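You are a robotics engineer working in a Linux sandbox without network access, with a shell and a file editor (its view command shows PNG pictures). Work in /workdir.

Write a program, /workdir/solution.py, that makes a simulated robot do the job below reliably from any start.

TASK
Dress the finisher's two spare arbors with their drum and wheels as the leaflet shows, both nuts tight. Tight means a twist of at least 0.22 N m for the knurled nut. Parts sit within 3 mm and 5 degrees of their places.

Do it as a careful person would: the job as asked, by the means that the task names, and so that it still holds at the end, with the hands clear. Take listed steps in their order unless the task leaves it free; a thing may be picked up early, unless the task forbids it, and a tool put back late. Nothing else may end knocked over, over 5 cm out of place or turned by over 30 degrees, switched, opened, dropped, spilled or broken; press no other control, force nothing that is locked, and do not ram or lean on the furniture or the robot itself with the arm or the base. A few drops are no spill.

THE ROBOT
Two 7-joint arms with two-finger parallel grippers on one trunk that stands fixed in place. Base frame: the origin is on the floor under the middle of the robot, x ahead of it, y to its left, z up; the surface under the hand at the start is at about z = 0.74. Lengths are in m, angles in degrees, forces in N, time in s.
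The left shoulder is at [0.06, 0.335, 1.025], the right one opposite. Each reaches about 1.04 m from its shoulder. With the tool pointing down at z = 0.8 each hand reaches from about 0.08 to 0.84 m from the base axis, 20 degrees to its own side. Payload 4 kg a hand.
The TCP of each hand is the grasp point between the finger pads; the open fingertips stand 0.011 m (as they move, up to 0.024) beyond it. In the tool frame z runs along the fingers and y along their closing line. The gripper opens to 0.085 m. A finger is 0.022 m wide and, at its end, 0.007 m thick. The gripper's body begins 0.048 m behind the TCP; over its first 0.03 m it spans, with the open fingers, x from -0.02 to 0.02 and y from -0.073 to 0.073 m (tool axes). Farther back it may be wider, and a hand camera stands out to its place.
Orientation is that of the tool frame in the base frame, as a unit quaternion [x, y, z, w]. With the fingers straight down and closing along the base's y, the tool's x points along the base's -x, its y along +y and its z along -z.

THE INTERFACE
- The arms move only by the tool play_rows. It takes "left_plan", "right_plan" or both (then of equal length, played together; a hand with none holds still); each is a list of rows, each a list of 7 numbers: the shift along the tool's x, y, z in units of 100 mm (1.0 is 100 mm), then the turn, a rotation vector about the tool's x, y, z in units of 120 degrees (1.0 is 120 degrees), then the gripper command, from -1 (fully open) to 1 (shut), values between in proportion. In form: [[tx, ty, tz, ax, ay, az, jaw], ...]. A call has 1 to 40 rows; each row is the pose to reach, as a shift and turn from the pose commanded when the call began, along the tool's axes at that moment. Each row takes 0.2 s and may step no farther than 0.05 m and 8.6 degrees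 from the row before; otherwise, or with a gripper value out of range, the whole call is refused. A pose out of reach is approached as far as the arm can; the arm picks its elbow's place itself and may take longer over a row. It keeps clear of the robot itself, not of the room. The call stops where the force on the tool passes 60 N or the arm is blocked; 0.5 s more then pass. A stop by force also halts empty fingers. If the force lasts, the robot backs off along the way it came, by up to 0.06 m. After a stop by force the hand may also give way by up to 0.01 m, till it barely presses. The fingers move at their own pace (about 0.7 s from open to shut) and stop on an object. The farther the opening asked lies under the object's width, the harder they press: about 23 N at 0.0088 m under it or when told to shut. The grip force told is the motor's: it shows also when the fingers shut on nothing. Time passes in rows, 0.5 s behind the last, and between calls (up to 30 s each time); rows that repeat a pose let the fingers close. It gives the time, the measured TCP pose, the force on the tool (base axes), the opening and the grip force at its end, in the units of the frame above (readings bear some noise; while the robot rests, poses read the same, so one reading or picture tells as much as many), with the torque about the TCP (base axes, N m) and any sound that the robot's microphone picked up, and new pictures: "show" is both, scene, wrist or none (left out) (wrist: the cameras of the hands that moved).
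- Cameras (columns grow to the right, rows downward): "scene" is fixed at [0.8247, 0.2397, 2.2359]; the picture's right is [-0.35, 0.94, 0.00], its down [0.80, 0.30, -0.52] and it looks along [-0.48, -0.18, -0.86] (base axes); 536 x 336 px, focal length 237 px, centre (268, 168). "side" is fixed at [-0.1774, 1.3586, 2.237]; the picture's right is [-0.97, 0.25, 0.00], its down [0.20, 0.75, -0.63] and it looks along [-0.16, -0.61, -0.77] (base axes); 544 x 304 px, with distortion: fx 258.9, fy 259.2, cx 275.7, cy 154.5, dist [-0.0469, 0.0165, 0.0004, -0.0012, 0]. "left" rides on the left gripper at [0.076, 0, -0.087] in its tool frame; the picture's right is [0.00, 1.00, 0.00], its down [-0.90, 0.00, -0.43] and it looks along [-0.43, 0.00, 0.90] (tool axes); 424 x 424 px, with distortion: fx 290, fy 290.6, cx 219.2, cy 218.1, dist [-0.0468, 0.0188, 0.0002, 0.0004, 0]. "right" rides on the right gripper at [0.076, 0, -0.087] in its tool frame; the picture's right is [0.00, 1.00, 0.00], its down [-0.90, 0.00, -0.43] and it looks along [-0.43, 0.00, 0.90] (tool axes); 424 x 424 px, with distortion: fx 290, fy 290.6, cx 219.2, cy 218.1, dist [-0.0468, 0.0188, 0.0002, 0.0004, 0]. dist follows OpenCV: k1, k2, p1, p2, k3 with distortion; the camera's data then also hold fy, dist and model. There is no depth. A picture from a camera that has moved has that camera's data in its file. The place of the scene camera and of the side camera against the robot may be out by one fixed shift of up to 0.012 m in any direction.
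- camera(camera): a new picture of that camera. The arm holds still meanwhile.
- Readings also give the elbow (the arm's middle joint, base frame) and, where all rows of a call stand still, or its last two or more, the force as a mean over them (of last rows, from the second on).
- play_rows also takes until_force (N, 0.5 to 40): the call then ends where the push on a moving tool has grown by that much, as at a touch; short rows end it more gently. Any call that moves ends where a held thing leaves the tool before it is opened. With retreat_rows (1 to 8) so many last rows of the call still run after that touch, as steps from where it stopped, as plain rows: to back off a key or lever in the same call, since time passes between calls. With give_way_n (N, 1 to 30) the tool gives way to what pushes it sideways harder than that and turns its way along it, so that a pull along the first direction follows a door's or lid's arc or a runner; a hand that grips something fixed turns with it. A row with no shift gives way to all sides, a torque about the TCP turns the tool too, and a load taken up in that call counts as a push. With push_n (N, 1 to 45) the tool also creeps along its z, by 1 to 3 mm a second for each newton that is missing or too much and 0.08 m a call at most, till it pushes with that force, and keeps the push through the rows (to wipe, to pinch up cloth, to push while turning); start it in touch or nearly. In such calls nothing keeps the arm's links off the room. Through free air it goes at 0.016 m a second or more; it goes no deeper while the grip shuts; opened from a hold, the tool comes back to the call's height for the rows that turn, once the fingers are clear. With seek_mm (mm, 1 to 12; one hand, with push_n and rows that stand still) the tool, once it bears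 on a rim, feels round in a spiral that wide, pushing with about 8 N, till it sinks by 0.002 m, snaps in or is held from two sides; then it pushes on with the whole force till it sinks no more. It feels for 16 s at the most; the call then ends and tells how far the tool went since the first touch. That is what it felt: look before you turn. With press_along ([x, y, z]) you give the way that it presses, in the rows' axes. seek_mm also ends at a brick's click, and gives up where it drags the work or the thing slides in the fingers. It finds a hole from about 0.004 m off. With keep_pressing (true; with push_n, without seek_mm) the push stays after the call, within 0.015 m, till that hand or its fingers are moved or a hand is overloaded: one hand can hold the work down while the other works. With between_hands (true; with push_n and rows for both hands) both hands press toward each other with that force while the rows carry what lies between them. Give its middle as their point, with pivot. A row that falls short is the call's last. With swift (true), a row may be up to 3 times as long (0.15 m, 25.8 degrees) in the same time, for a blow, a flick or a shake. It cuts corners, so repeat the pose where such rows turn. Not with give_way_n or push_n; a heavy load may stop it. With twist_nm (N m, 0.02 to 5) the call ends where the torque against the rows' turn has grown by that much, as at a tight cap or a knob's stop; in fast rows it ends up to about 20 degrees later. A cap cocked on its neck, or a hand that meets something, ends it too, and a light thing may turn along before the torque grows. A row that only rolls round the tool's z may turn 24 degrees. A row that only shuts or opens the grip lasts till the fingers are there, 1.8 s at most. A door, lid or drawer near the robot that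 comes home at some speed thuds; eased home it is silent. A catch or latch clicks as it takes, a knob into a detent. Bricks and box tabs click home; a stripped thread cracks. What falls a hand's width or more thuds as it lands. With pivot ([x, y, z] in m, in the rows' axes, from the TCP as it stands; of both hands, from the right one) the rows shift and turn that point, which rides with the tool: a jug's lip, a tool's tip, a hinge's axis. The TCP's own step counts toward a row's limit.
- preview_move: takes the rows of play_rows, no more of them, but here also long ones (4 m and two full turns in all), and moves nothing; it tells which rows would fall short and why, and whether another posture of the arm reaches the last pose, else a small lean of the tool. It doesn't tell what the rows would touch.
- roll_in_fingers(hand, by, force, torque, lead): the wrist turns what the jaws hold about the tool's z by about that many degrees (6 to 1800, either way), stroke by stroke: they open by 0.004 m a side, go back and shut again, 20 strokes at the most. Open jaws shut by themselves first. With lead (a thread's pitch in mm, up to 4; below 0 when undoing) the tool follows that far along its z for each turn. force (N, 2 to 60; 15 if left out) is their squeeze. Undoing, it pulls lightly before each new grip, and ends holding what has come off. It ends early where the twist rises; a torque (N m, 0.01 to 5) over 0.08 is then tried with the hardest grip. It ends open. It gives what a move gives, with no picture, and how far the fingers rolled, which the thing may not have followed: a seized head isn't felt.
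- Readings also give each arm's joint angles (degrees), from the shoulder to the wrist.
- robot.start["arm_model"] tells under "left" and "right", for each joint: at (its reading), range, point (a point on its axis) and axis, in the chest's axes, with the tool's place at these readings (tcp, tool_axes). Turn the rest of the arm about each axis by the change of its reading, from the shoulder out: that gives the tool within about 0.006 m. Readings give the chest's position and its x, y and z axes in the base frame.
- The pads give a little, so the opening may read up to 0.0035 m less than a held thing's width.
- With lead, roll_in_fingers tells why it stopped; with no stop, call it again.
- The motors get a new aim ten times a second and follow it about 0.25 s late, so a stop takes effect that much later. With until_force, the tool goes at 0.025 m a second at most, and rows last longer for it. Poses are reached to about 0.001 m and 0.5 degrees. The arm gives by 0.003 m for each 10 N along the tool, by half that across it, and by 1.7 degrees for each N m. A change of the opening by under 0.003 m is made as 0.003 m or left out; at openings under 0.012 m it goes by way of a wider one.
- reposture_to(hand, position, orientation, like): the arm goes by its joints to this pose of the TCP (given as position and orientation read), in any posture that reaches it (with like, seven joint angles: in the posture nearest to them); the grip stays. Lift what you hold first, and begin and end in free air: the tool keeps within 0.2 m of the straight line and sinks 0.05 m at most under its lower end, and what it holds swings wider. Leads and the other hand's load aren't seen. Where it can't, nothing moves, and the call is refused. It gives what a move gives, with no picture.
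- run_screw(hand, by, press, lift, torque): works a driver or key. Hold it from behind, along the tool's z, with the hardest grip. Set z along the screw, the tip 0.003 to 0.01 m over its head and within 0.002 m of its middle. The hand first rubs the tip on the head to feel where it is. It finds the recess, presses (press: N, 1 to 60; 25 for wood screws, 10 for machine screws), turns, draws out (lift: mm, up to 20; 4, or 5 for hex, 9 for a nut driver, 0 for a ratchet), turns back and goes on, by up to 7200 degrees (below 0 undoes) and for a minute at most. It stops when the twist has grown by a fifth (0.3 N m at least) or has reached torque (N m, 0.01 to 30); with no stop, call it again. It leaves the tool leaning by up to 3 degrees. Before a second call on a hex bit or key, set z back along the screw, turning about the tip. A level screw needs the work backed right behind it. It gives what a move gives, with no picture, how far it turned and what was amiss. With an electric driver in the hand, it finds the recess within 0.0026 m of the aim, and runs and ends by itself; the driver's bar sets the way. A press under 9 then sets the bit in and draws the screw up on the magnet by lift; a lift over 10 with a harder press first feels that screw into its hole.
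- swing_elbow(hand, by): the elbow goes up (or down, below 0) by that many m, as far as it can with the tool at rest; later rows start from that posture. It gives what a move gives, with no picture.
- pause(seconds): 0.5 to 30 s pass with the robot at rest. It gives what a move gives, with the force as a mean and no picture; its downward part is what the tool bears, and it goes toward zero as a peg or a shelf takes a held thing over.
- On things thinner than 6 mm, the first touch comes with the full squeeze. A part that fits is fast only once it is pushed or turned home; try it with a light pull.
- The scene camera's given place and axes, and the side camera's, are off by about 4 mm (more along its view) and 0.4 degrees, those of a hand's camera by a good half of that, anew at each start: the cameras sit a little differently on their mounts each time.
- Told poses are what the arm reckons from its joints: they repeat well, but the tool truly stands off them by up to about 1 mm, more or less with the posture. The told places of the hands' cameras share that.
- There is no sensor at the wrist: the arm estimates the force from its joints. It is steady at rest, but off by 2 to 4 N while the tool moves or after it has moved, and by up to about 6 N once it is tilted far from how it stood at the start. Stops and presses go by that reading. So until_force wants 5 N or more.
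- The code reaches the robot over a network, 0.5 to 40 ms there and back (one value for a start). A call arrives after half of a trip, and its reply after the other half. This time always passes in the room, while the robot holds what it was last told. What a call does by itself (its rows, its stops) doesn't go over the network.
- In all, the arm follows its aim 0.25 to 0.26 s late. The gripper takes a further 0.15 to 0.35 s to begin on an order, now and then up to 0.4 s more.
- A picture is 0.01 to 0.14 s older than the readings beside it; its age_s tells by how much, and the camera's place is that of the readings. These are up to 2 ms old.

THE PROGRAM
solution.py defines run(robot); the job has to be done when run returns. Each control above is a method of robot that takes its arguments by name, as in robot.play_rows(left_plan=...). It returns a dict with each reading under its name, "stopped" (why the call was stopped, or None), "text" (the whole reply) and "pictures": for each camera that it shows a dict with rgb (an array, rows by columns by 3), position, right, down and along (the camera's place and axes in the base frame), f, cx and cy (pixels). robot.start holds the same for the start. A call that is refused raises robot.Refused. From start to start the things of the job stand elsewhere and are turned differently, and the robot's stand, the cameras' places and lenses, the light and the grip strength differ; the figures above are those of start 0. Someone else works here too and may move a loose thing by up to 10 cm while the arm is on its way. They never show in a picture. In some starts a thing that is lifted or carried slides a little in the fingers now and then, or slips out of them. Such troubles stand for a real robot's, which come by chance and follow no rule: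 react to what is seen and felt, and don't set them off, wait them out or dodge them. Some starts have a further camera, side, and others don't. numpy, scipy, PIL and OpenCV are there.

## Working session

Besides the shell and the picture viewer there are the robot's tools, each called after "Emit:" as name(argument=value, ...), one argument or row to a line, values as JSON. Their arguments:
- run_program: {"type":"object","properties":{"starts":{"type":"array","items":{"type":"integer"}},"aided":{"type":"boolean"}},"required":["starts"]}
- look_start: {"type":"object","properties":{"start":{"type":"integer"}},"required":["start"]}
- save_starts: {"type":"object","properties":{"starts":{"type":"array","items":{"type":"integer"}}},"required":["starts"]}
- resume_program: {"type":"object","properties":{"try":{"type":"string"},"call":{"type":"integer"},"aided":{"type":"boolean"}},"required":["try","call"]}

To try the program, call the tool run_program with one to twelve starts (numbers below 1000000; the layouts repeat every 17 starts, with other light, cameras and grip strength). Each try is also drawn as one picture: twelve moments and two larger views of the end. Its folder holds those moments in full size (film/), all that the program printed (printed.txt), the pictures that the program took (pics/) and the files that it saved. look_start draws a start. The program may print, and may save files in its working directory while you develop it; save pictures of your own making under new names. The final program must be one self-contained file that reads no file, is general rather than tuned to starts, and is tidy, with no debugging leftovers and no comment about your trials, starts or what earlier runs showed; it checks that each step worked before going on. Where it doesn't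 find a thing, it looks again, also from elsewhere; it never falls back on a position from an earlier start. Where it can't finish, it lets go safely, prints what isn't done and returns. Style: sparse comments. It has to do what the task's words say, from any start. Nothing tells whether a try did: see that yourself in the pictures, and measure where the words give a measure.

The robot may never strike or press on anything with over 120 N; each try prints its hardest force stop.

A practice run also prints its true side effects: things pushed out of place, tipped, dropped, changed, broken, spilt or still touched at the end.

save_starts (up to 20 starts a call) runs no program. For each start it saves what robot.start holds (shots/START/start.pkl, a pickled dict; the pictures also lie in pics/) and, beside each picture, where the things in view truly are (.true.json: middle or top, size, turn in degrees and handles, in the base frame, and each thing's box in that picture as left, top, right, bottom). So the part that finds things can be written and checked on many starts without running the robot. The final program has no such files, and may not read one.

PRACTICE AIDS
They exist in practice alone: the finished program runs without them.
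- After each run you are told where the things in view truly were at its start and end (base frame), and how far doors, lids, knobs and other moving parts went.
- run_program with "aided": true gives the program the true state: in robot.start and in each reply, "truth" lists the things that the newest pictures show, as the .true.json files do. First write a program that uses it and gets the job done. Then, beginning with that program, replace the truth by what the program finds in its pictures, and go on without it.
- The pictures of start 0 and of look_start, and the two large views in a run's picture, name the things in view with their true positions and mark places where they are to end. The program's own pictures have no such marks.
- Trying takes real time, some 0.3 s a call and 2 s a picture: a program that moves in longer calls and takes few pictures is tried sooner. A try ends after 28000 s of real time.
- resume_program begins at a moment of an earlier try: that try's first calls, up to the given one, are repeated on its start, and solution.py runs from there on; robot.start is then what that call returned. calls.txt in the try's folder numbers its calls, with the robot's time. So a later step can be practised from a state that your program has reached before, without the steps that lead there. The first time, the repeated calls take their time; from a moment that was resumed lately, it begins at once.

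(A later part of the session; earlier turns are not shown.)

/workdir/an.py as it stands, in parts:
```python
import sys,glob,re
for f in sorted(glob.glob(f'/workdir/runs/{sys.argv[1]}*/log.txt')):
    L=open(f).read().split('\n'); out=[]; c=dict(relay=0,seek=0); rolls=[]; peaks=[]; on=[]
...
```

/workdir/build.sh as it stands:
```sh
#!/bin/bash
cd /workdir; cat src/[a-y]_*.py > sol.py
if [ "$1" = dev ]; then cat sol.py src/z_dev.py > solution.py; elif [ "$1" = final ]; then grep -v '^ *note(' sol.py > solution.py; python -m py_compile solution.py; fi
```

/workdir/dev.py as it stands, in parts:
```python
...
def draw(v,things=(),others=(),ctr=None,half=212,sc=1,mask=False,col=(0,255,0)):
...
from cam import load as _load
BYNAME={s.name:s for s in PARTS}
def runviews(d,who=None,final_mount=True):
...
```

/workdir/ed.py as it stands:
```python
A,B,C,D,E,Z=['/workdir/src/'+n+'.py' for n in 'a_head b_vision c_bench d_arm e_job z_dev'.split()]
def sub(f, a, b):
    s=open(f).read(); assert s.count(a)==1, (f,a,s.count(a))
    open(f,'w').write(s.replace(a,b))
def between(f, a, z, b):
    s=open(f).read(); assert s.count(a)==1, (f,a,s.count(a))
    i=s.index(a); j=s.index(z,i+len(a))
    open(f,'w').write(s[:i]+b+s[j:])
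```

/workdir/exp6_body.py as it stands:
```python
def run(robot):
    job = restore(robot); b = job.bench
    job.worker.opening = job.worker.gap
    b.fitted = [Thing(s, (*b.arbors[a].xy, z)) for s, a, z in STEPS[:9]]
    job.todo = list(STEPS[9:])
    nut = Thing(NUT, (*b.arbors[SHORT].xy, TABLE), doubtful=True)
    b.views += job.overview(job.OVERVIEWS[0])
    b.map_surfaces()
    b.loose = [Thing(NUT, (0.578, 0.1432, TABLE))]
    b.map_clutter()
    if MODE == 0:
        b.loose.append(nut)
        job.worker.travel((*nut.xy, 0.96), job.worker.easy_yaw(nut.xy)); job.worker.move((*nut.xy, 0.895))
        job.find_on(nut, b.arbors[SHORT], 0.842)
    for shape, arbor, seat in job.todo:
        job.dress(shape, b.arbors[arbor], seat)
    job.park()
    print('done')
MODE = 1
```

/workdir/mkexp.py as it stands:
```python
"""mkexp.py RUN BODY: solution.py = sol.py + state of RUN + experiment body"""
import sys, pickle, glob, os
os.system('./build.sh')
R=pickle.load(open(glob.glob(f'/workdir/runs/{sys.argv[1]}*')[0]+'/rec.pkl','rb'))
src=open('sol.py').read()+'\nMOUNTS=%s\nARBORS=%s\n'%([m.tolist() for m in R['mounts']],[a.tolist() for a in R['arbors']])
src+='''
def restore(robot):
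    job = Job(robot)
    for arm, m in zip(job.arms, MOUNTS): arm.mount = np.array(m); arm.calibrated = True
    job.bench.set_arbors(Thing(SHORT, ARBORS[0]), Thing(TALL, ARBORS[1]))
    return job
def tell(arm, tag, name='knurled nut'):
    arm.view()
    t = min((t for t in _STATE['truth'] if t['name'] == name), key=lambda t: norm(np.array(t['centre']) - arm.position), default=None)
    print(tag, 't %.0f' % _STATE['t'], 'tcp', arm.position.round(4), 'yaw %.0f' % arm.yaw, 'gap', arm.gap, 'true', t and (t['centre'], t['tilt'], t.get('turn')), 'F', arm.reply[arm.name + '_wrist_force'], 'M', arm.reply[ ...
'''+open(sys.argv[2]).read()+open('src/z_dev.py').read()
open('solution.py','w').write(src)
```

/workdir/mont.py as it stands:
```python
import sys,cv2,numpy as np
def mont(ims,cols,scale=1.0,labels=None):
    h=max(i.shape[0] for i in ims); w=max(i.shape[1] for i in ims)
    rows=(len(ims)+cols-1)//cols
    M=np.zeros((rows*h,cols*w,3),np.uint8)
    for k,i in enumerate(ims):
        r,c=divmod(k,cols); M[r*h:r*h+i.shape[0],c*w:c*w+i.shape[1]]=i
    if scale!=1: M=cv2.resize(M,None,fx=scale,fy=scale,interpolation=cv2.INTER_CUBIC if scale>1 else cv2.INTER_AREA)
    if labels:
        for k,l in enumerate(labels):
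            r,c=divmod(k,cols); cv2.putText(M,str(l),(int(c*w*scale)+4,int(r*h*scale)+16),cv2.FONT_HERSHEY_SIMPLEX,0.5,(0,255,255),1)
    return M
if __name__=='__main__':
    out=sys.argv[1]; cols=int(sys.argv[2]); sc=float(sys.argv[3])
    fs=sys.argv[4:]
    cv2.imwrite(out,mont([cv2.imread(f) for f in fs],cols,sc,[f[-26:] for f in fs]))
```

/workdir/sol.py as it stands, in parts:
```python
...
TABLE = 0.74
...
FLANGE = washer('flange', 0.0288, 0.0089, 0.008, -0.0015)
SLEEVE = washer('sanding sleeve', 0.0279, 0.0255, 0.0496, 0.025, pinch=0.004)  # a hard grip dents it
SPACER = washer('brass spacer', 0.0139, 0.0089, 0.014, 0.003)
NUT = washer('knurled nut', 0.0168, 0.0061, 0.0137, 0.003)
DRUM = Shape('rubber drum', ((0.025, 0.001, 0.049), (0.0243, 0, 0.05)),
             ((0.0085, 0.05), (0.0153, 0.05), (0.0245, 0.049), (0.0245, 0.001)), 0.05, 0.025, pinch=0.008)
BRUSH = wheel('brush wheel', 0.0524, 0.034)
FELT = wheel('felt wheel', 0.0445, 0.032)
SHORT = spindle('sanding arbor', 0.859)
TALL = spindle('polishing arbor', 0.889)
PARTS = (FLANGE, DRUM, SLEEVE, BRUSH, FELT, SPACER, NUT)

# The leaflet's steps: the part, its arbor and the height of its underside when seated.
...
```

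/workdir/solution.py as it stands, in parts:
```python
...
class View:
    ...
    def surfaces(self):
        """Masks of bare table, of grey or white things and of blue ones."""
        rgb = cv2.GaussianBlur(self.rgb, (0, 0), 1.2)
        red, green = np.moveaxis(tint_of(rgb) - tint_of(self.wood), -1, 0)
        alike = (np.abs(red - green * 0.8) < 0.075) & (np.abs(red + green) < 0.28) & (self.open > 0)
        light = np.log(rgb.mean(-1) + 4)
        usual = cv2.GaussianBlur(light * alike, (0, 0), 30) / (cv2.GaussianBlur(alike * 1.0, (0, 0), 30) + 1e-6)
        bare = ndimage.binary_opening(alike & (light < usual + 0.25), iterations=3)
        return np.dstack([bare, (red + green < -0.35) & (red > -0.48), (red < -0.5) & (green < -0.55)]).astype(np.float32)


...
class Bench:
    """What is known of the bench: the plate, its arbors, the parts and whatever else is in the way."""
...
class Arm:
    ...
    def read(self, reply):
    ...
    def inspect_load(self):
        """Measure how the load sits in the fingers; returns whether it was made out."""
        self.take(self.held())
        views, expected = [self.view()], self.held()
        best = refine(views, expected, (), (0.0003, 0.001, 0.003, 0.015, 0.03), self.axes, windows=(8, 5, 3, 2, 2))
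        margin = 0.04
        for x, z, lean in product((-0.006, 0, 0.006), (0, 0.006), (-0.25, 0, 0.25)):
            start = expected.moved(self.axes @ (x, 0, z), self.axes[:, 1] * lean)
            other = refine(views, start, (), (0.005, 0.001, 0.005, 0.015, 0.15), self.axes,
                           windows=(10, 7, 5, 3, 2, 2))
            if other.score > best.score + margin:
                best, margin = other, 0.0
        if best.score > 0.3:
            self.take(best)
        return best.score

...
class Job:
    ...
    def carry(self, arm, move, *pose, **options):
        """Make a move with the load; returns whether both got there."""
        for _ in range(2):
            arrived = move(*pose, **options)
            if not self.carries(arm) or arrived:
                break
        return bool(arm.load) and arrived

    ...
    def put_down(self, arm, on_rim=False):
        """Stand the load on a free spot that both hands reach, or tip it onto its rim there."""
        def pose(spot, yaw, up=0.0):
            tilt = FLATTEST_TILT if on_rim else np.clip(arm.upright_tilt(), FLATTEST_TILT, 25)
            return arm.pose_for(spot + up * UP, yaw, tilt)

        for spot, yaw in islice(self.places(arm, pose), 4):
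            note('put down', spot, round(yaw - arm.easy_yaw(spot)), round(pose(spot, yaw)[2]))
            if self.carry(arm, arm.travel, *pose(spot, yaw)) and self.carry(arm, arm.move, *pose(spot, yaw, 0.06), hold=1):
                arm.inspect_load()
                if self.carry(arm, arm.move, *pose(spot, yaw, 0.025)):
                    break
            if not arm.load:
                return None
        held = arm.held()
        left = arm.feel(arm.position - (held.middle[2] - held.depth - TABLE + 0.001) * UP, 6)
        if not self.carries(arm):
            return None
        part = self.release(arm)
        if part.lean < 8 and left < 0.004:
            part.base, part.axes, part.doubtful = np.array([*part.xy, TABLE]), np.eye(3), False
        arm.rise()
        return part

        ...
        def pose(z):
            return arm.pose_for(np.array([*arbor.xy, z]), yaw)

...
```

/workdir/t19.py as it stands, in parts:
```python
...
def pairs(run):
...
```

```bash
cd /workdir
cut -c1-130 runs/042_start67/log.txt; sed -i 's/^MODE = 0/MODE = 1/' exp6_body.py; python mkexp.py 041_start67 exp6_body.py; grep -n '^MODE' solution.py
```

```text
  570 #23 on knurled nut 0.54 [-0.3 0.3 11.2] 19.8
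  570 #23 fetch knurled nut [0.5547 -0.1333 0.8532] 20 right -178 0 0.0128
  575 #27 track 0.65 [0.6 0.4 0.0]
  581 #31 pregrasp 0.51 [-1.6 -0.4 0.0]
  586 #35 put down [0.4200 -0.0300 0.7400] -50 -20
  599 #47 hunt knurled nut [0.4218 -0.0293 0.7400] 0 0.82
  599 #47 fetch knurled nut [0.4218 -0.0293 0.7400] 0 right -140 0 0.063
  608 #50 track 0.81 [-0.8 -0.7 0.0]
  614 #54 pregrasp 0.81 [0.2 -0.8 0.0]
  622 #61 load 0.49 [-0.6 0.1 18.9] 0.4
  626 #64 down 0.0013 [0.5548 -0.1339 0.8517]
  636 #70 on knurled nut 0.64 [-0.1 0.1 10.2] 0.5
  793 #118 ! roll the twist at the wrist rose to the torque asked for 
  793 #118 roll 265 -0.07 0.0501
  804 #124 ! play the torque grew by the amount asked; the commanded pose is n 
  804 #124 last 0.0321 27.8 0.23
  814 #130 on knurled nut 0.73 [-0.0301 0.0970 -0.3394] 0.6
  814 #130 fetch knurled nut [0.5780 0.1432 0.7400] 0 right -147 0 0.0116
  823 #135 track 0.8 [-2.0 0.1 0.0]
  829 #139 pregrasp 0.84 [-0.0635 -0.0764 0.0000]
  838 #146 load 0.5 [1.3 -0.2 18.7] -24.4
  838 #146 put down [0.4200 -0.0300 0.7400] -50 -24
  850 #154 fetch knurled nut [0.4199 -0.0297 0.7400] 0 right -140 0 0.0642
  853 #157 track 0.82 [3.0 -0.4 0.0]
  859 #161 pregrasp 0.8 [-0.2 -0.6 0.0]
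  868 #168 load 0.49 [-1.3 -0.3 18.7] 3.5
  871 #171 down 0.0031 [0.5546 -0.2655 0.8836]
  882 #177 on knurled nut 0.64 [-0.0 -0.1 10.4] 1
 1040 #225 ! roll the twist at the wrist rose to the torque asked for 
 1040 #225 roll 278 -0.09 0.048
 1057 #231 last 0.0339 29.9 0.07
 1067 #237 on knurled nut 0.75 [0.0789 0.1341 0.4679] 1.2
1464:MODE = 1
```

Emit:
resume_program(
  try="041_start67",
  call=330,
)

```text
start 67: the program ran to its end; ended at 1110 s after 222 calls; force stops 0; side effects: none; picture: runs/043_start67/film.png
truly, at the start (base frame, m): steel flange middle [0.732, -0.054, 0.76], turned -92.0 degrees; rubber drum middle [0.381, 0.076, 0.765], turned -40.0 degrees; sanding sleeve middle [0.599, -0.038, 0.765], turned 44.0 degrees; steel flange middle [0.73, -0.144, 0.76], turned -92.0 degrees; steel flange middle [0.727, -0.234, 0.76], turned -92.0 degrees; brush wheel middle [0.592, -0.445, 0.757], turned -6.0 degrees; brass spacer middle [0.531, 0.073, 0.747], turned 53.0 degrees; felt wheel middle [0.723, -0.471, 0.756], turned -74.0 degrees; steel flange middle [0.725, -0.324, 0.76], turned -92.0 degrees; knurled nut middle [0.708, 0.039, 0.747], turned 39.0 degrees; knurled nut middle [0.576, 0.143, 0.747], turned -83.0 degrees
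truly, at the end (base frame, m): sanding sleeve middle [0.555, -0.134, 0.809], turned 14.0 degrees; brush wheel middle [0.555, -0.266, 0.801], turned 8.0 degrees; felt wheel middle [0.555, -0.266, 0.848], turned -63.0 degrees; steel flange middle [0.556, -0.134, 0.838], turned -94.0 degrees; knurled nut middle [0.555, -0.134, 0.849], turned -51.0 degrees; knurled nut middle [0.555, -0.266, 0.88], turned -158.0 degrees; heel block middle [0.56, 0.22, 0.763], turned -90.0 degrees; spreader spindle middle [0.665, 0.477, 0.77], turned -90.0 degrees
done
t 1110 calls 222 cpu 5
```

```bash
cd /workdir; cut -c1-130 runs/043_start67/log.txt | head -40; echo; sed -n '/#43[0-9]/,$p' runs/041_start66/log.txt | cut -c1-120 | head -60
```

```text
  557 #16 fetch knurled nut [0.5780 0.1432 0.7400] 0 right -147 0 0.0116
  562 #19 track 0.82 [-1.8 0.0 0.0]
  568 #23 pregrasp 0.83 [-0.7 0.1 0.0]
  577 #30 load 0.53 [-0.3 0.2 19.8] -0.5
  580 #33 down 0.0151 [0.5551 -0.1339 0.8656]
  597 #34 seek 0.0148 [0.5556 -0.1377 0.8653]
  600 #38 load 0.48 [-0.3 0.1 19.3] -0.9
  603 #41 down 0.015 [0.5550 -0.1336 0.8655]
  620 #42 seek 0.0148 [0.5564 -0.1372 0.8653]
  623 #46 load 0.43 [-0.3 0.1 18.3] -0.3
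  626 #49 down 0.0158 [0.5546 -0.1337 0.8663]
  643 #50 seek 0.0152 [0.5555 -0.1376 0.8657]
  644 #51 put down [0.4200 -0.0300 0.7400] 0 0
  664 #64 on knurled nut 0.72 [-0.1 0.1 8.0] 0.3
  829 #100 ! roll the twist at the wrist rose to the torque asked for 
  829 #100 roll 750 -0.1 0.048
  844 #106 last 0.0336 29.4 0.36
  853 #112 on knurled nut 0.74 [0.0 0.1 -0.3] 0.8
  853 #112 fetch knurled nut [0.4200 -0.0301 0.7400] 0 right -140 0 0.0639
  860 #117 track 0.82 [0.1 1.4 0.0]
  865 #120 pregrasp 0.79 [-0.2 -0.9 0.0]
  874 #127 load 0.47 [0.1 -0.0 19.3] -25
  874 #127 put down [0.4200 -0.0300 0.7400] -40 -25
  886 #135 fetch knurled nut [0.4199 -0.0292 0.7400] 0 right -140 0 0.0645
  889 #138 track 0.81 [1.3 -0.1 0.0]
  895 #142 pregrasp 0.8 [0.0 -0.8 0.0]
  905 #150 load 0.49 [-1.7 -0.2 19.2] 1.6
  909 #153 down 0.0023 [0.5544 -0.2656 0.8827]
  919 #159 on knurled nut 0.65 [-0.1 -0.1 10.7] 1.2
 1080 #207 ! roll the twist at the wrist rose to the torque asked for 
 1080 #207 roll 276 -0.11 0.048
 1093 #213 ! play the torque grew by the amount asked; the commanded pose is n 
 1093 #213 last 0.0315 26.5 -0.09
 1104 #219 on knurled nut 0.75 [-0.0 -0.1 0.3] 1.2

  770 #430 pregrasp 0.75 [0.4 0.3 0.0]
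  775 #433 put down [0.4150 -0.0300 0.7400] 0 0
  786 #440 fetch knurled nut [0.4155 -0.0296 0.7400] 0 right -139 0 0.0468
  795 #444 track 0.78 [2.6 -1.8 0.0]
  801 #448 pregrasp 0.73 [-0.3 -0.3 0.0]
  804 #451 ! play the held thing left the tool; the commanded pose is now the  
  805 #452 LOST knurled nut [0.4184 -0.0310 0.8579]
  812 #458 hunt knurled nut [0.4160 -0.0204 0.7400] 0 0.79
  812 #458 fetch knurled nut [0.4160 -0.0204 0.7400] 0 right -139 0 0.0517
  822 #461 track 0.79 [0.1 -0.5 0.0]
  827 #464 pregrasp 0.77 [0.2 -1.1 0.0]
  831 #467 ! play the held thing left the tool; the commanded pose is now the  {'heard': 'thud'}
  832 #468 LOST knurled nut [0.4168 -0.0212 0.9610]
  838 #473 hunt knurled nut [0.3821 -0.0096 0.7400] 0 0.78
  838 #473 fetch knurled nut [0.3821 -0.0096 0.7400] 0 right -135 0 0.0782
  847 #476 track 0.79 [1.3 -0.3 0.0]
  853 #480 pregrasp 0.76 [-0.8 -0.5 0.0]
  861 #487 load 0.6 [-0.8 -0.0 17.4] 1.6
  864 #490 down 0.0003 [0.5554 -0.1666 0.8805]
  874 #496 on knurled nut 0.7 [0.0473 -0.4165 -0.5146] 1.7
  946 #502 roll 900 0.16 0.0507
  957 #508 on knurled nut 0.64 [-0.5 0.1 -0.1] 1.4
  957 #508 turn over
  964 #512 track 0.84 [0.8 -0.7 0.0]
  970 #516 pregrasp 0.75 [-1.6 0.3 0.0]
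  975 #520 put down [0.5300 0.1100 0.7400] -60 -55
  993 #534 coarse [0.5218 0.1085 0.7568] 90 0.6
 1012 #540 hunt knurled nut [0.5217 0.1081 0.7568] 90 0.62
 1012 #540 fetch knurled nut [0.5217 0.1081 0.7568] 90 left 164 25 0.0239
 1027 #544 track 0.62 [1.3 -0.5 0.0]
 1032 #548 pregrasp 0.56 [-1.8 0.6 0.0]
 1038 #552 put down [0.6950 0.2150 0.7400] 90 -55
 1049 #556 ! play the held thing left the tool; the commanded pose is now the  {'heard': 'thud'}
 1050 #557 LOST knurled nut [0.6922 0.2017 0.8229]
 1059 #564 hunt knurled nut [0.6887 0.1959 0.7400] 0 0.76
 1059 #564 fetch knurled nut [0.6887 0.1959 0.7400] 0 left 168 0 0.0248
 1067 #567 track 0.73 [-0.1 0.9 0.0]
 1073 #571 pregrasp 0.64 [-0.3 0.4 0.0]
 1078 #574 put down [0.4150 -0.0300 0.7400] 0 0
 1088 #581 fetch knurled nut [0.4154 -0.0304 0.7400] 0 right -139 0 0.0462
 1098 #585 track 0.81 [2.1 -1.8 0.0]
 1104 #589 pregrasp 0.75 [-0.1 0.1 0.0]
 1111 #596 load 0.56 [-0.3 0.1 17.8] 1
 1114 #598 down 0.0042 [0.5555 -0.1664 0.8847]
 1131 #599 seek 0.0033 [0.5555 -0.1664 0.8838]
 1141 #605 on knurled nut 0.62 [-0.3 -0.1 10.5] 0.3
 1298 #653 ! roll the twist at the wrist rose to the torque asked for 
 1298 #653 roll 303 0.36 0.0479
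 1314 #659 last 0.0336 29 0.6
 1324 #665 on knurled nut 0.69 [-0.0378 0.0028 0.3030] 1.4
```

```bash
cd /workdir && python - <<'EOF'
from ed import *
sub(B,"""        return np.dstack([bare, (red + green < -0.35) & (red > -0.48), (red < -0.5) & (green < -0.55)]).astype(np.float32)
""","""        grey, blue = (red + green < -0.35) & (red > -0.48), (red < -0.5) & (green < -0.55)
        return np.dstack([bare, grey, blue]).astype(np.float32)
""")
sub(E,"""            if self.carry(arm, arm.travel, *pose(spot, yaw)) and self.carry(arm, arm.move, *pose(spot, yaw, 0.06), hold=1):
""","""            if (self.carry(arm, arm.travel, *pose(spot, yaw))
                    and self.carry(arm, arm.move, *pose(spot, yaw, 0.06), hold=1)):
""")
sub(D,"returns whether it was made out.","returns how well it was made out (0 to 1).")
EOF
./build.sh final; awk 'length>120{print FILENAME": "FNR": "length}' solution.py; wc -l solution.py; grep -n 'note\|print\|open(' solution.py; python -m pyflakes solution.py 2>&1 | head; python - <<'EOF'
import ast,re,collections
src=open('/workdir/solution.py').read(); t=ast.parse(src)
words=collections.Counter(re.findall(r'\w+',src))
for n in ast.walk(t):
    if isinstance(n,(ast.FunctionDef,ast.ClassDef)) and words[n.name]<2 and not n.name.startswith('__'): print('unused def',n.name)
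    if isinstance(n,ast.FunctionDef):
        st={x.id for x in ast.walk(n) if isinstance(x,ast.Name) and isinstance(x.ctx,ast.Store)}|{a.arg for a in n.args.args}
        ld={x.id for x in ast.walk(n) if isinstance(x,ast.Name) and isinstance(x.ctx,ast.Load)}
        if st-ld-{'_','self'}: print(n.name,'unused',st-ld-{'_','self'})
for n in t.body:
    if isinstance(n,ast.Assign):
        for x in ast.walk(n.targets[0]):
            if isinstance(x,ast.Name) and words[x.id]<2: print('unused const',x.id)
for a in set(re.findall(r'self\.(\w+)',src)):
    if len(re.findall(r'\.'+a+r'\b',src))<2 and words[a]<2: print('attr',a)
EOF
grep -n '#' solution.py
```

```text
1416 solution.py
1412:            print('Stopped:', reason)
1414:        print(f'Not done: {shape.name} on the {arbor.name}')
1416:        print('Both arbors are dressed and both nuts are tight.')
python3.13: No module named pyflakes
unused def run
unused const PARTS
66:SLEEVE = washer('sanding sleeve', 0.0279, 0.0255, 0.0496, 0.025, pinch=0.004)  # a hard grip dents it
77:# The leaflet's steps: the part, its arbor and the height of its underside when seated.
115:# ---------------------------------------------------------------- pictures
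439:# ---------------------------------------------------------------- the bench
466:    if shape is FLANGE:  # of one shade, unlike the end of the drum
719:# ---------------------------------------------------------------- the arms
963:# ---------------------------------------------------------------- the job
1294:        # What is in the way may be a part that was given up for lost.
1339:            # The wrist reads twists only roughly, so follow up till the pads ride over the knurl.
```

```bash
cd /workdir && python - <<'EOF'
from ed import *
sub(A,"PARTS = (FLANGE, DRUM, SLEEVE, BRUSH, FELT, SPACER, NUT)\n","")
sub('/workdir/dev.py',"BYNAME={s.name:s for s in PARTS}","PARTS=(FLANGE,DRUM,SLEEVE,BRUSH,FELT,SPACER,NUT); BYNAME={s.name:s for s in PARTS}")
EOF
grep -n PARTS src/*.py; ./build.sh dev; python -c "import solution"
```

```text
(no output)
```

Emit:
run_program(
  starts=[75,76,77,78,79,80,81,82,83,84,85,86],
)

```text
start 75: the program ran to its end; ended at 1062 s after 557 calls; force stops 0; side effects: none; picture: runs/044_start75/film.png
truly, at the start (base frame, m): steel flange middle [0.703, 0.085, 0.76], turned -100.0 degrees; rubber drum middle [0.474, -0.153, 0.765], turned 2.0 degrees; sanding sleeve middle [0.407, 0.092, 0.765], turned 160.0 degrees; steel flange middle [0.687, -0.003, 0.76], turned -100.0 degrees; steel flange middle [0.671, -0.092, 0.76], turned -100.0 degrees; brush wheel middle [0.504, -0.389, 0.757], turned -131.0 degrees; brass spacer middle [0.673, 0.159, 0.747], turned -79.0 degrees; felt wheel middle [0.731, -0.379, 0.756], turned 10.0 degrees; steel flange middle [0.655, -0.181, 0.76], turned -100.0 degrees; knurled nut middle [0.812, 0.189, 0.747], turned -67.0 degrees; knurled nut middle [0.572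, 0.094, 0.747], turned 116.0 degrees; heel block middle [0.56, 0.32, 0.763], turned -90.0 degrees; brass keeper middle [0.7, 0.31, 0.759], turned -90.0 degrees; thumb nut middle [0.665, 0.36, 0.753], turned -90.0 degrees; flange board middle [0.679, -0.048, 0.748], turned -100.0 degrees; toe link middle [0.7, 0.41, 0.759], turned -90.0 degrees
truly, at the end (base frame, m): steel flange middle [0.555, -0.166, 0.868], turned -167.0 degrees; rubber drum middle [0.555, -0.033, 0.809], turned -17.0 degrees; sanding sleeve middle [0.555, -0.033, 0.809], turned 103.0 degrees; steel flange middle [0.555, -0.034, 0.838], turned -178.0 degrees; steel flange middle [0.555, -0.166, 0.78], turned -162.0 degrees; brush wheel middle [0.555, -0.166, 0.801], turned -121.0 degrees; felt wheel middle [0.556, -0.166, 0.848], turned 14.0 degrees; steel flange middle [0.555, -0.034, 0.78], turned -165.0 degrees; knurled nut middle [0.555, -0.166, 0.88], turned -156.0 degrees; heel block middle [0.56, 0.32, 0.763], turned -90.0 degrees
Both arbors are dressed and both nuts are tight.
t 1062 calls 557 cpu 45

start 76: the program ran to its end; ended at 999 s after 533 calls; force stops 0; side effects: none; picture: runs/044_start76/film.png
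truly, at the start (base frame, m): steel flange middle [0.725, 0.041, 0.76], turned -86.0 degrees; rubber drum middle [0.577, 0.17, 0.765], turned -172.0 degrees; sanding sleeve middle [0.489, -0.133, 0.765], turned 9.0 degrees; steel flange middle [0.733, -0.048, 0.76], turned -86.0 degrees; steel flange middle [0.74, -0.138, 0.76], turned -86.0 degrees; brush wheel middle [0.559, -0.322, 0.757], turned 167.0 degrees; brass spacer middle [0.848, 0.002, 0.747], turned -32.0 degrees; felt wheel middle [0.657, -0.475, 0.756], turned -150.0 degrees; steel flange middle [0.747, -0.228, 0.76], turned -86.0 degrees; knurled nut middle [0.51, 0.062, 0.747], turned -103.0 degrees; knurled nut middle [0.679, 0.166, 0.747], turned 22.0 degrees; heel block middle [0.61, 0.27, 0.763], turned -90.0 degrees
truly, at the end (base frame, m): steel flange middle [0.606, -0.084, 0.838], turned -127.0 degrees; rubber drum middle [0.605, -0.084, 0.809], turned 138.0 degrees; sanding sleeve middle [0.605, -0.084, 0.809], turned -16.0 degrees; steel flange middle [0.606, -0.216, 0.868], turned 153.0 degrees; steel flange middle [0.605, -0.216, 0.78], turned -101.0 degrees; brush wheel middle [0.605, -0.216, 0.801], turned 158.0 degrees; brass spacer middle [0.606, -0.216, 0.825], turned -112.0 degrees; felt wheel middle [0.606, -0.215, 0.848], turned -137.0 degrees; steel flange middle [0.605, -0.084, 0.78], turned -113.0 degrees; knurled nut middle [0.605, -0.084, 0.849], turned -161.0 degrees; knurled nut middle [0.605, -0.216, 0.88], turned -51.0 degrees; heel block middle [0.61, 0.27, 0.763], turned -90.0 degrees
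Both arbors are dressed and both nuts are tight.
t 1000 calls 533 cpu 23

start 77: the program ran to its end; ended at 1017 s after 534 calls; force stops 0; side effects: none; picture: runs/044_start77/film.png
truly, at the start (base frame, m): steel flange middle [0.712, 0.035, 0.76], turned -100.0 degrees; rubber drum middle [0.482, -0.154, 0.765], turned 87.0 degrees; sanding sleeve middle [0.64, 0.142, 0.765], turned 47.0 degrees; steel flange middle [0.696, -0.054, 0.76], turned -100.0 degrees; steel flange middle [0.68, -0.142, 0.76], turned -100.0 degrees; brush wheel middle [0.514, -0.277, 0.757], turned -5.0 degrees; brass spacer middle [0.772, 0.237, 0.747], turned -54.0 degrees; felt wheel middle [0.638, -0.428, 0.756], turned -114.0 degrees; steel flange middle [0.664, -0.231, 0.76], turned -100.0 degrees; knurled nut middle [0.423, 0.08, 0.747], turned 165.0 degrees; knurled nut middle [0.679, 0.229, 0.747], turned 45.0 degrees; heel block middle [0.56, 0.32, 0.763], turned -90.0 degrees; flange board middle [0.688, -0.098, 0.748], turned -100.0 degrees; brass keeper middle [0.7, 0.31, 0.759], turned -90.0 degrees
truly, at the end (base frame, m): steel flange middle [0.556, -0.166, 0.868], turned -164.0 degrees; rubber drum middle [0.555, -0.034, 0.809], turned 66.0 degrees; sanding sleeve middle [0.554, -0.034, 0.809], turned -32.0 degrees; steel flange middle [0.555, -0.034, 0.838], turned -174.0 degrees; steel flange middle [0.555, -0.165, 0.78], turned -101.0 degrees; brush wheel middle [0.555, -0.166, 0.801], turned -15.0 degrees; brass spacer middle [0.556, -0.166, 0.825], turned -113.0 degrees; felt wheel middle [0.555, -0.165, 0.848], turned -109.0 degrees; steel flange middle [0.554, -0.034, 0.78], turned -172.0 degrees; knurled nut middle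 [0.555, -0.034, 0.849], turned 92.0 degrees; knurled nut middle [0.555, -0.166, 0.88], turned 22.0 degrees; heel block middle [0.56, 0.32, 0.763], turned -90.0 degrees
Both arbors are dressed and both nuts are tight.
t 1017 calls 534 cpu 28

start 78: the program ran to its end; ended at 947 s after 499 calls; force stops 0; side effects: none; picture: runs/044_start78/film.png
truly, at the start (base frame, m): steel flange middle [0.738, 0.064, 0.76], turned -92.0 degrees; rubber drum middle [0.801, 0.151, 0.765], turned 87.0 degrees; sanding sleeve middle [0.517, 0.117, 0.765], turned 94.0 degrees; steel flange middle [0.735, -0.026, 0.76], turned -92.0 degrees; steel flange middle [0.732, -0.116, 0.76], turned -92.0 degrees; brush wheel middle [0.473, -0.246, 0.757], turned -36.0 degrees; brass spacer middle [0.418, 0.035, 0.747], turned -79.0 degrees; felt wheel middle [0.559, -0.43, 0.756], turned 119.0 degrees; steel flange middle [0.73, -0.206, 0.76], turned -92.0 degrees; knurled nut middle [0.464, -0.094, 0.747], turned 115.0 degrees; knurled nut middle [0.368, 0.105, 0.747], turned -112.0 degrees; heel block middle [0.56, 0.32, 0.763], turned -90.0 degrees; brass keeper middle [0.7, 0.31, 0.759], turned -90.0 degrees
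truly, at the end (base frame, m): steel flange middle [0.554, -0.166, 0.868], turned 168.0 degrees; rubber drum middle [0.555, -0.034, 0.809], turned -35.0 degrees; sanding sleeve middle [0.554, -0.034, 0.809], turned 50.0 degrees; steel flange middle [0.556, -0.034, 0.838], turned -176.0 degrees; steel flange middle [0.555, -0.166, 0.78], turned -106.0 degrees; brush wheel middle [0.555, -0.166, 0.801], turned -49.0 degrees; felt wheel middle [0.555, -0.166, 0.848], turned 130.0 degrees; knurled nut middle [0.555, -0.034, 0.849], turned -70.0 degrees; knurled nut middle [0.555, -0.166, 0.88], turned -155.0 degrees; heel block middle [0.56, 0.32, 0.763], turned -90.0 degrees
Both arbors are dressed and both nuts are tight.
t 947 calls 499 cpu 19

start 79: the program ran to its end; ended at 1051 s after 557 calls; force stops 0; side effects: none; picture: runs/044_start79/film.png
truly, at the start (base frame, m): steel flange middle [0.659, 0.044, 0.76], turned -76.0 degrees; rubber drum middle [0.5, 0.039, 0.765], turned -149.0 degrees; sanding sleeve middle [0.535, 0.191, 0.765], turned 76.0 degrees; steel flange middle [0.681, -0.043, 0.76], turned -76.0 degrees; steel flange middle [0.703, -0.13, 0.76], turned -76.0 degrees; brush wheel middle [0.497, -0.407, 0.757], turned -96.0 degrees; brass spacer middle [0.785, 0.189, 0.747], turned 71.0 degrees; felt wheel middle [0.666, -0.453, 0.756], turned 57.0 degrees; steel flange middle [0.725, -0.218, 0.76], turned -76.0 degrees; knurled nut middle [0.681, 0.206, 0.747], turned 45.0 degrees; knurled nut middle [0.611, 0.127, 0.747], turned -132.0 degrees; heel block middle [0.56, 0.32, 0.763], turned -90.0 degrees; flange board middle [0.692, -0.087, 0.748], turned -76.0 degrees
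truly, at the end (base frame, m): steel flange middle [0.555, -0.165, 0.78], turned -91.0 degrees; rubber drum middle [0.555, -0.033, 0.809], turned -162.0 degrees; sanding sleeve middle [0.555, -0.034, 0.809], turned -6.0 degrees; steel flange middle [0.554, -0.034, 0.78], turned -170.0 degrees; steel flange middle [0.555, -0.034, 0.838], turned -166.0 degrees; brush wheel middle [0.555, -0.166, 0.801], turned -85.0 degrees; brass spacer middle [0.555, -0.166, 0.825], turned -38.0 degrees; felt wheel middle [0.555, -0.166, 0.848], turned 68.0 degrees; steel flange middle [0.556, -0.166, 0.868], turned -86.0 degrees; knurled nut middle [0.555, -0.166, 0.88], turned -22.0 degrees; knurled nut middle [0.555, -0.034, 0.849], turned 141.0 degrees; heel block middle [0.56, 0.32, 0.763], turned -90.0 degrees
Both arbors are dressed and both nuts are tight.
t 1051 calls 557 cpu 29

start 80: the program ran to its end; ended at 1000 s after 525 calls; force stops 0; side effects: none; picture: runs/044_start80/film.png
truly, at the start (base frame, m): steel flange middle [0.719, 0.109, 0.76], turned -95.0 degrees; rubber drum middle [0.569, 0.169, 0.765], turned -132.0 degrees; sanding sleeve middle [0.372, 0.128, 0.765], turned 65.0 degrees; steel flange middle [0.711, 0.019, 0.76], turned -95.0 degrees; steel flange middle [0.703, -0.071, 0.76], turned -95.0 degrees; brush wheel middle [0.459, -0.261, 0.757], turned -48.0 degrees; brass spacer middle [0.471, -0.132, 0.747], turned -125.0 degrees; felt wheel middle [0.662, -0.467, 0.756], turned 17.0 degrees; steel flange middle [0.695, -0.16, 0.76], turned -95.0 degrees; knurled nut middle [0.432, 0.003, 0.747], turned -32.0 degrees; knurled nut middle [0.63, 0.243, 0.747], turned 173.0 degrees; heel block middle [0.56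, 0.32, 0.763], turned -90.0 degrees
truly, at the end (base frame, m): steel flange middle [0.556, -0.166, 0.868], turned -169.0 degrees; rubber drum middle [0.556, -0.034, 0.809], turned 153.0 degrees; sanding sleeve middle [0.556, -0.034, 0.809], turned 10.0 degrees; steel flange middle [0.555, -0.034, 0.838], turned 175.0 degrees; steel flange middle [0.555, -0.165, 0.78], turned -160.0 degrees; brush wheel middle [0.555, -0.166, 0.801], turned -66.0 degrees; felt wheel middle [0.555, -0.166, 0.848], turned 29.0 degrees; steel flange middle [0.555, -0.034, 0.78], turned -113.0 degrees; knurled nut middle [0.555, -0.034, 0.849], turned -82.0 degrees; knurled nut middle [0.555, -0.166, 0.88], turned 44.0 degrees; heel block middle [0.56, 0.32, 0.763], turned -90.0 degrees
Both arbors are dressed and both nuts are tight.
t 1000 calls 525 cpu 24

start 81: the program ran to its end; ended at 1001 s after 540 calls; force stops 0; side effects: none; picture: runs/044_start81/film.png
truly, at the start (base frame, m): steel flange middle [0.733, 0.037, 0.76], turned -83.0 degrees; rubber drum middle [0.636, 0.065, 0.765], turned 12.0 degrees; sanding sleeve middle [0.423, 0.063, 0.765], turned 34.0 degrees; steel flange middle [0.744, -0.053, 0.76], turned -83.0 degrees; steel flange middle [0.756, -0.142, 0.76], turned -83.0 degrees; brush wheel middle [0.523, -0.384, 0.757], turned 44.0 degrees; brass spacer middle [0.506, -0.128, 0.747], turned 105.0 degrees; felt wheel middle [0.71, -0.37, 0.756], turned -80.0 degrees; steel flange middle [0.768, -0.231, 0.76], turned -83.0 degrees; knurled nut middle [0.759, 0.164, 0.747], turned -173.0 degrees; knurled nut middle [0.538, 0.07, 0.747], turned -81.0 degrees; heel block middle [0.61, 0.32, 0.763], turned -90.0 degrees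; brass keeper middle [0.75, 0.31, 0.759], turned -90.0 degrees; toe link middle [0.75, 0.41, 0.759], turned -90.0 degrees
truly, at the end (base frame, m): steel flange middle [0.605, -0.165, 0.868], turned -176.0 degrees; rubber drum middle [0.605, -0.034, 0.809], turned -22.0 degrees; sanding sleeve middle [0.605, -0.033, 0.809], turned -13.0 degrees; steel flange middle [0.605, -0.034, 0.838], turned -138.0 degrees; steel flange middle [0.605, -0.034, 0.78], turned -178.0 degrees; brush wheel middle [0.605, -0.166, 0.801], turned 49.0 degrees; felt wheel middle [0.605, -0.165, 0.848], turned -76.0 degrees; steel flange middle [0.605, -0.166, 0.78], turned 179.0 degrees; knurled nut middle [0.605, -0.166, 0.88], turned 98.0 degrees; heel block middle [0.61, 0.32, 0.763], turned -90.0 degrees
Both arbors are dressed and both nuts are tight.
t 1001 calls 540 cpu 24

start 82: the program ran to its end; ended at 958 s after 501 calls; force stops 0; side effects: none; picture: runs/044_start82/film.png
truly, at the start (base frame, m): steel flange middle [0.641, -0.041, 0.76], turned -78.0 degrees; rubber drum middle [0.784, 0.175, 0.765], turned -124.0 degrees; sanding sleeve middle [0.477, -0.067, 0.765], turned 134.0 degrees; steel flange middle [0.661, -0.129, 0.76], turned -78.0 degrees; steel flange middle [0.68, -0.217, 0.76], turned -78.0 degrees; brush wheel middle [0.457, -0.353, 0.757], turned 114.0 degrees; brass spacer middle [0.65, 0.187, 0.747], turned -30.0 degrees; felt wheel middle [0.706, -0.413, 0.756], turned 10.0 degrees; steel flange middle [0.7, -0.305, 0.76], turned -78.0 degrees; knurled nut middle [0.453, -0.229, 0.747], turned 170.0 degrees; knurled nut middle [0.698, 0.07, 0.747], turned 105.0 degrees; flange board middle [0.671, -0.173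, 0.748], turned -78.0 degrees; heel block middle [0.56, 0.27, 0.763], turned -90.0 degrees
truly, at the end (base frame, m): steel flange middle [0.555, -0.084, 0.78], turned -114.0 degrees; rubber drum middle [0.555, -0.084, 0.809], turned 112.0 degrees; sanding sleeve middle [0.555, -0.084, 0.809], turned 110.0 degrees; steel flange middle [0.555, -0.216, 0.78], turned -111.0 degrees; steel flange middle [0.555, -0.084, 0.838], turned -70.0 degrees; brush wheel middle [0.555, -0.215, 0.801], turned 113.0 degrees; felt wheel middle [0.556, -0.216, 0.848], turned 18.0 degrees; steel flange middle [0.556, -0.216, 0.868], turned -79.0 degrees; knurled nut middle [0.555, -0.216, 0.88], turned 21.0 degrees; heel block middle [0.56, 0.27, 0.763], turned -90.0 degrees; spreader spindle middle [0.665, 0.527, 0.77], turned -90.0 degrees
Both arbors are dressed and both nuts are tight.
t 958 calls 501 cpu 24

start 83: the program ran to its end; ended at 1019 s after 533 calls; force stops 0; side effects: none; picture: runs/044_start83/film.png
truly, at the start (base frame, m): steel flange middle [0.683, -0.003, 0.76], turned -81.0 degrees; rubber drum middle [0.529, 0.187, 0.765], turned 63.0 degrees; sanding sleeve middle [0.641, 0.096, 0.765], turned 75.0 degrees; steel flange middle [0.697, -0.092, 0.76], turned -81.0 degrees; steel flange middle [0.711, -0.181, 0.76], turned -81.0 degrees; brush wheel middle [0.496, -0.352, 0.757], turned -16.0 degrees; brass spacer middle [0.709, 0.132, 0.747], turned 77.0 degrees; felt wheel middle [0.653, -0.469, 0.756], turned -107.0 degrees; steel flange middle [0.725, -0.27, 0.76], turned -81.0 degrees; knurled nut middle [0.484, -0.166, 0.747], turned 5.0 degrees; knurled nut middle [0.684, 0.22, 0.747], turned 41.0 degrees;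 heel block middle [0.56, 0.32, 0.763], turned -90.0 degrees; flange board middle [0.704, -0.137, 0.748], turned -81.0 degrees; brass keeper middle [0.7, 0.31, 0.759], turned -90.0 degrees
truly, at the end (base frame, m): steel flange middle [0.555, -0.034, 0.78], turned -112.0 degrees; rubber drum middle [0.555, -0.034, 0.809], turned 15.0 degrees; sanding sleeve middle [0.554, -0.034, 0.809], turned 10.0 degrees; steel flange middle [0.555, -0.166, 0.78], turned -89.0 degrees; steel flange middle [0.555, -0.034, 0.838], turned -165.0 degrees; brush wheel middle [0.555, -0.166, 0.801], turned -22.0 degrees; felt wheel middle [0.555, -0.166, 0.848], turned -94.0 degrees; steel flange middle [0.555, -0.166, 0.868], turned -87.0 degrees; knurled nut middle [0.555, -0.166, 0.88], turned -24.0 degrees; heel block middle [0.56, 0.32, 0.763], turned -90.0 degrees
Both arbors are dressed and both nuts are tight.
t 1019 calls 533 cpu 24

start 84: the program ran to its end; ended at 1009 s after 520 calls; force stops 0; side effects: none; picture: runs/044_start84/film.png
truly, at the start (base frame, m): steel flange middle [0.732, -0.054, 0.76], turned -92.0 degrees; rubber drum middle [0.381, 0.076, 0.765], turned -40.0 degrees; sanding sleeve middle [0.599, -0.038, 0.765], turned 44.0 degrees; steel flange middle [0.73, -0.144, 0.76], turned -92.0 degrees; steel flange middle [0.727, -0.234, 0.76], turned -92.0 degrees; brush wheel middle [0.592, -0.445, 0.757], turned -6.0 degrees; brass spacer middle [0.531, 0.073, 0.747], turned 53.0 degrees; felt wheel middle [0.723, -0.471, 0.756], turned -74.0 degrees; steel flange middle [0.725, -0.324, 0.76], turned -92.0 degrees; knurled nut middle [0.708, 0.039, 0.747], turned 39.0 degrees; knurled nut middle [0.576, 0.143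, 0.747], turned -83.0 degrees; heel block middle [0.56, 0.22, 0.763], turned -90.0 degrees; thumb nut middle [0.665, 0.26, 0.753], turned -90.0 degrees; brass keeper middle [0.7, 0.21, 0.759], turned -90.0 degrees
truly, at the end (base frame, m): steel flange middle [0.555, -0.266, 0.868], turned -167.0 degrees; rubber drum middle [0.555, -0.134, 0.809], turned -91.0 degrees; sanding sleeve middle [0.555, -0.133, 0.809], turned 14.0 degrees; steel flange middle [0.555, -0.133, 0.78], turned -119.0 degrees; steel flange middle [0.555, -0.266, 0.78], turned -89.0 degrees; brush wheel middle [0.555, -0.266, 0.801], turned 10.0 degrees; felt wheel middle [0.555, -0.266, 0.848], turned -67.0 degrees; steel flange middle [0.555, -0.134, 0.838], turned -92.0 degrees; knurled nut middle [0.555, -0.134, 0.849], turned -56.0 degrees; heel block middle [0.56, 0.22, 0.763], turned -90.0 degrees; spreader spindle middle [0.665, 0.477, 0.77], turned -90.0 degrees
Both arbors are dressed and both nuts are tight.
t 1009 calls 520 cpu 39

start 85: the program ran to its end; ended at 975 s after 505 calls; force stops 0; side effects: none; picture: runs/044_start85/film.png
truly, at the start (base frame, m): steel flange middle [0.683, 0.035, 0.76], turned -89.0 degrees; rubber drum middle [0.449, -0.065, 0.765], turned -149.0 degrees; sanding sleeve middle [0.461, 0.137, 0.765], turned -77.0 degrees; steel flange middle [0.685, -0.055, 0.76], turned -89.0 degrees; steel flange middle [0.686, -0.145, 0.76], turned -89.0 degrees; brush wheel middle [0.475, -0.335, 0.757], turned 150.0 degrees; brass spacer middle [0.591, 0.101, 0.747], turned -165.0 degrees; felt wheel middle [0.693, -0.413, 0.756], turned 162.0 degrees; steel flange middle [0.687, -0.235, 0.76], turned -89.0 degrees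; knurled nut middle [0.64, 0.251, 0.747], turned -89.0 degrees; knurled nut middle [0.839, 0.063, 0.747], turned 129.0 degrees
truly, at the end (base frame, m): steel flange middle [0.605, -0.034, 0.838], turned -90.0 degrees; rubber drum middle [0.605, -0.034, 0.809], turned 175.0 degrees; sanding sleeve middle [0.605, -0.034, 0.809], turned -127.0 degrees; steel flange middle [0.605, -0.034, 0.78], turned -112.0 degrees; steel flange middle [0.605, -0.166, 0.78], turned -117.0 degrees; brush wheel middle [0.605, -0.166, 0.801], turned 159.0 degrees; felt wheel middle [0.605, -0.166, 0.848], turned 162.0 degrees; steel flange middle [0.605, -0.166, 0.868], turned -88.0 degrees; knurled nut middle [0.605, -0.166, 0.88], turned 113.0 degrees; heel block middle [0.61, 0.32, 0.763], turned -90.0 degrees
Both arbors are dressed and both nuts are tight.
t 975 calls 505 cpu 26

start 86: the program ran to its end; ended at 1036 s after 536 calls; force stops 0; side effects: none; picture: runs/044_start86/film.png
truly, at the start (base frame, m): steel flange middle [0.654, 0.129, 0.76], turned -81.0 degrees; rubber drum middle [0.428, 0.187, 0.765], turned 145.0 degrees; sanding sleeve middle [0.455, 0.047, 0.765], turned -56.0 degrees; steel flange middle [0.669, 0.04, 0.76], turned -81.0 degrees; steel flange middle [0.683, -0.049, 0.76], turned -81.0 degrees; brush wheel middle [0.404, -0.176, 0.757], turned 146.0 degrees; brass spacer middle [0.502, 0.272, 0.747], turned -111.0 degrees; felt wheel middle [0.646, -0.337, 0.756], turned -11.0 degrees; steel flange middle [0.697, -0.138, 0.76], turned -81.0 degrees; knurled nut middle [0.781, 0.262, 0.747], turned -87.0 degrees; knurled nut middle [0.701, 0.288, 0.747], turned -92.0 degrees; flange board middle [0.676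, -0.005, 0.748], turned -81.0 degrees; heel block middle [0.56, 0.42, 0.763], turned -90.0 degrees
truly, at the end (base frame, m): steel flange middle [0.555, 0.067, 0.78], turned -111.0 degrees; rubber drum middle [0.555, 0.067, 0.809], turned 90.0 degrees; sanding sleeve middle [0.555, 0.067, 0.809], turned -102.0 degrees; steel flange middle [0.556, -0.066, 0.868], turned -112.0 degrees; steel flange middle [0.555, -0.066, 0.78], turned -167.0 degrees; brush wheel middle [0.555, -0.066, 0.801], turned 113.0 degrees; felt wheel middle [0.555, -0.065, 0.848], turned -11.0 degrees; steel flange middle [0.555, 0.067, 0.838], turned -99.0 degrees; knurled nut middle [0.555, -0.066, 0.88], turned 158.0 degrees; heel block middle [0.56, 0.42, 0.763], turned -90.0 degrees
Both arbors are dressed and both nuts are tight.
t 1036 calls 536 cpu 24
```

```bash
cd /workdir; python an.py 044 14 | grep -v 'hunt' | cut -c1-110; cat > t24.py <<'EOF'
from t19 import *
rows=[]
for d in sorted(glob.glob(f'runs/{sys.argv[1]}*')):
    run=d.split('/')[1]; P=pairs(run); ims=[]
    for arb in (SHORT,TALL):
        shape,a,p,score,dz=[q for q in P if q[1].shape is arb][-1]
        im=draw(p[1],[],ctr=(*a.xy,TABLE+arb.height-0.035),half=75,sc=1.5)
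        cv2.putText(im,'%s %.2f %.1f'%(run[9:],score,dz),(3,15),0,0.5,(0,255,255),1); ims.append(im)
    rows.append(np.hstack(ims))
cv2.imwrite('v/a.png',np.vstack([np.hstack(rows[i:i+3]) for i in range(0,12,3)]))
EOF
python t24.py 044
```

```text
== 044_start75 {'relay': 3, 'seek': 0} roll ['254', '272'] peak [0.03, -0.01]
   #74 LOST flange [0.6711 -0.0919 0.8899]
   #97 LOST flange [0.6706 -0.0926 0.9139]
   #359 LOST nut [0.5725 0.0943 0.8499]
== 044_start76 {'relay': 4, 'seek': 0} roll ['309', '268'] peak [0.13, -0.03]
   #121 pregrasp 0 [-0.3 0.8 0.0]
   #213 put down [0.4650 -0.1300 0.7400] -30 -34
== 044_start77 {'relay': 4, 'seek': 0} roll ['526', '278'] peak [0.22, -0.11]
   #73 LOST flange [0.6813 -0.1423 0.8686]
== 044_start78 {'relay': 3, 'seek': 1} roll ['294', '272'] peak [-0.23, 0.3]
== 044_start79 {'relay': 5, 'seek': 0} roll ['269', '304'] peak [0.13, 0.35]
   #447 LOST nut [0.6797 0.2076 0.9129]
== 044_start80 {'relay': 4, 'seek': 0} roll ['269', '277'] peak [-0.02, 0.14]
   #304 pregrasp 0.05 [-1.2 0.5 0.0]
== 044_start81 {'relay': 5, 'seek': 0} roll ['274', '268'] peak [-0.23, -0.24]
   #226 pregrasp -0 [1.3 0.6 0.0]
== 044_start82 {'relay': 3, 'seek': 0} roll ['279', '276'] peak [0.24, 0.12]
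   #109 put down [0.3650 -0.0200 0.7400] -40 -24
== 044_start83 {'relay': 4, 'seek': 2} roll ['269', '278'] peak [-0.17, -0.22]
   #160 shut in nut 0.005211 -0.001887
   #332 load 0.48 [-1.2 -0.1 19.9] 0.3
   #336 seek 0.004 [0.5549 -0.0339 0.8545]
   #441 LOST nut [0.4170 -0.0334 0.9605]
   #461 load 0.49 [0.2 -0.2 19.4] 0.5
== 044_start84 {'relay': 2, 'seek': 0} roll ['278', '296'] peak [-0.07, -0.18]
   #268 LOST flange [0.7203 -0.0445 0.8339]
== 044_start85 {'relay': 3, 'seek': 1} roll ['261', '268'] peak [0.06, -0.05]
   #137 pregrasp 0.01 [0.0 -0.7 0.0]
   #307 put down [0.4200 -0.0300 0.7400] -40 -24
== 044_start86 {'relay': 5, 'seek': 2} roll ['300', '254'] peak [-0.04, 0.48]
```

View /workdir/v/a.png

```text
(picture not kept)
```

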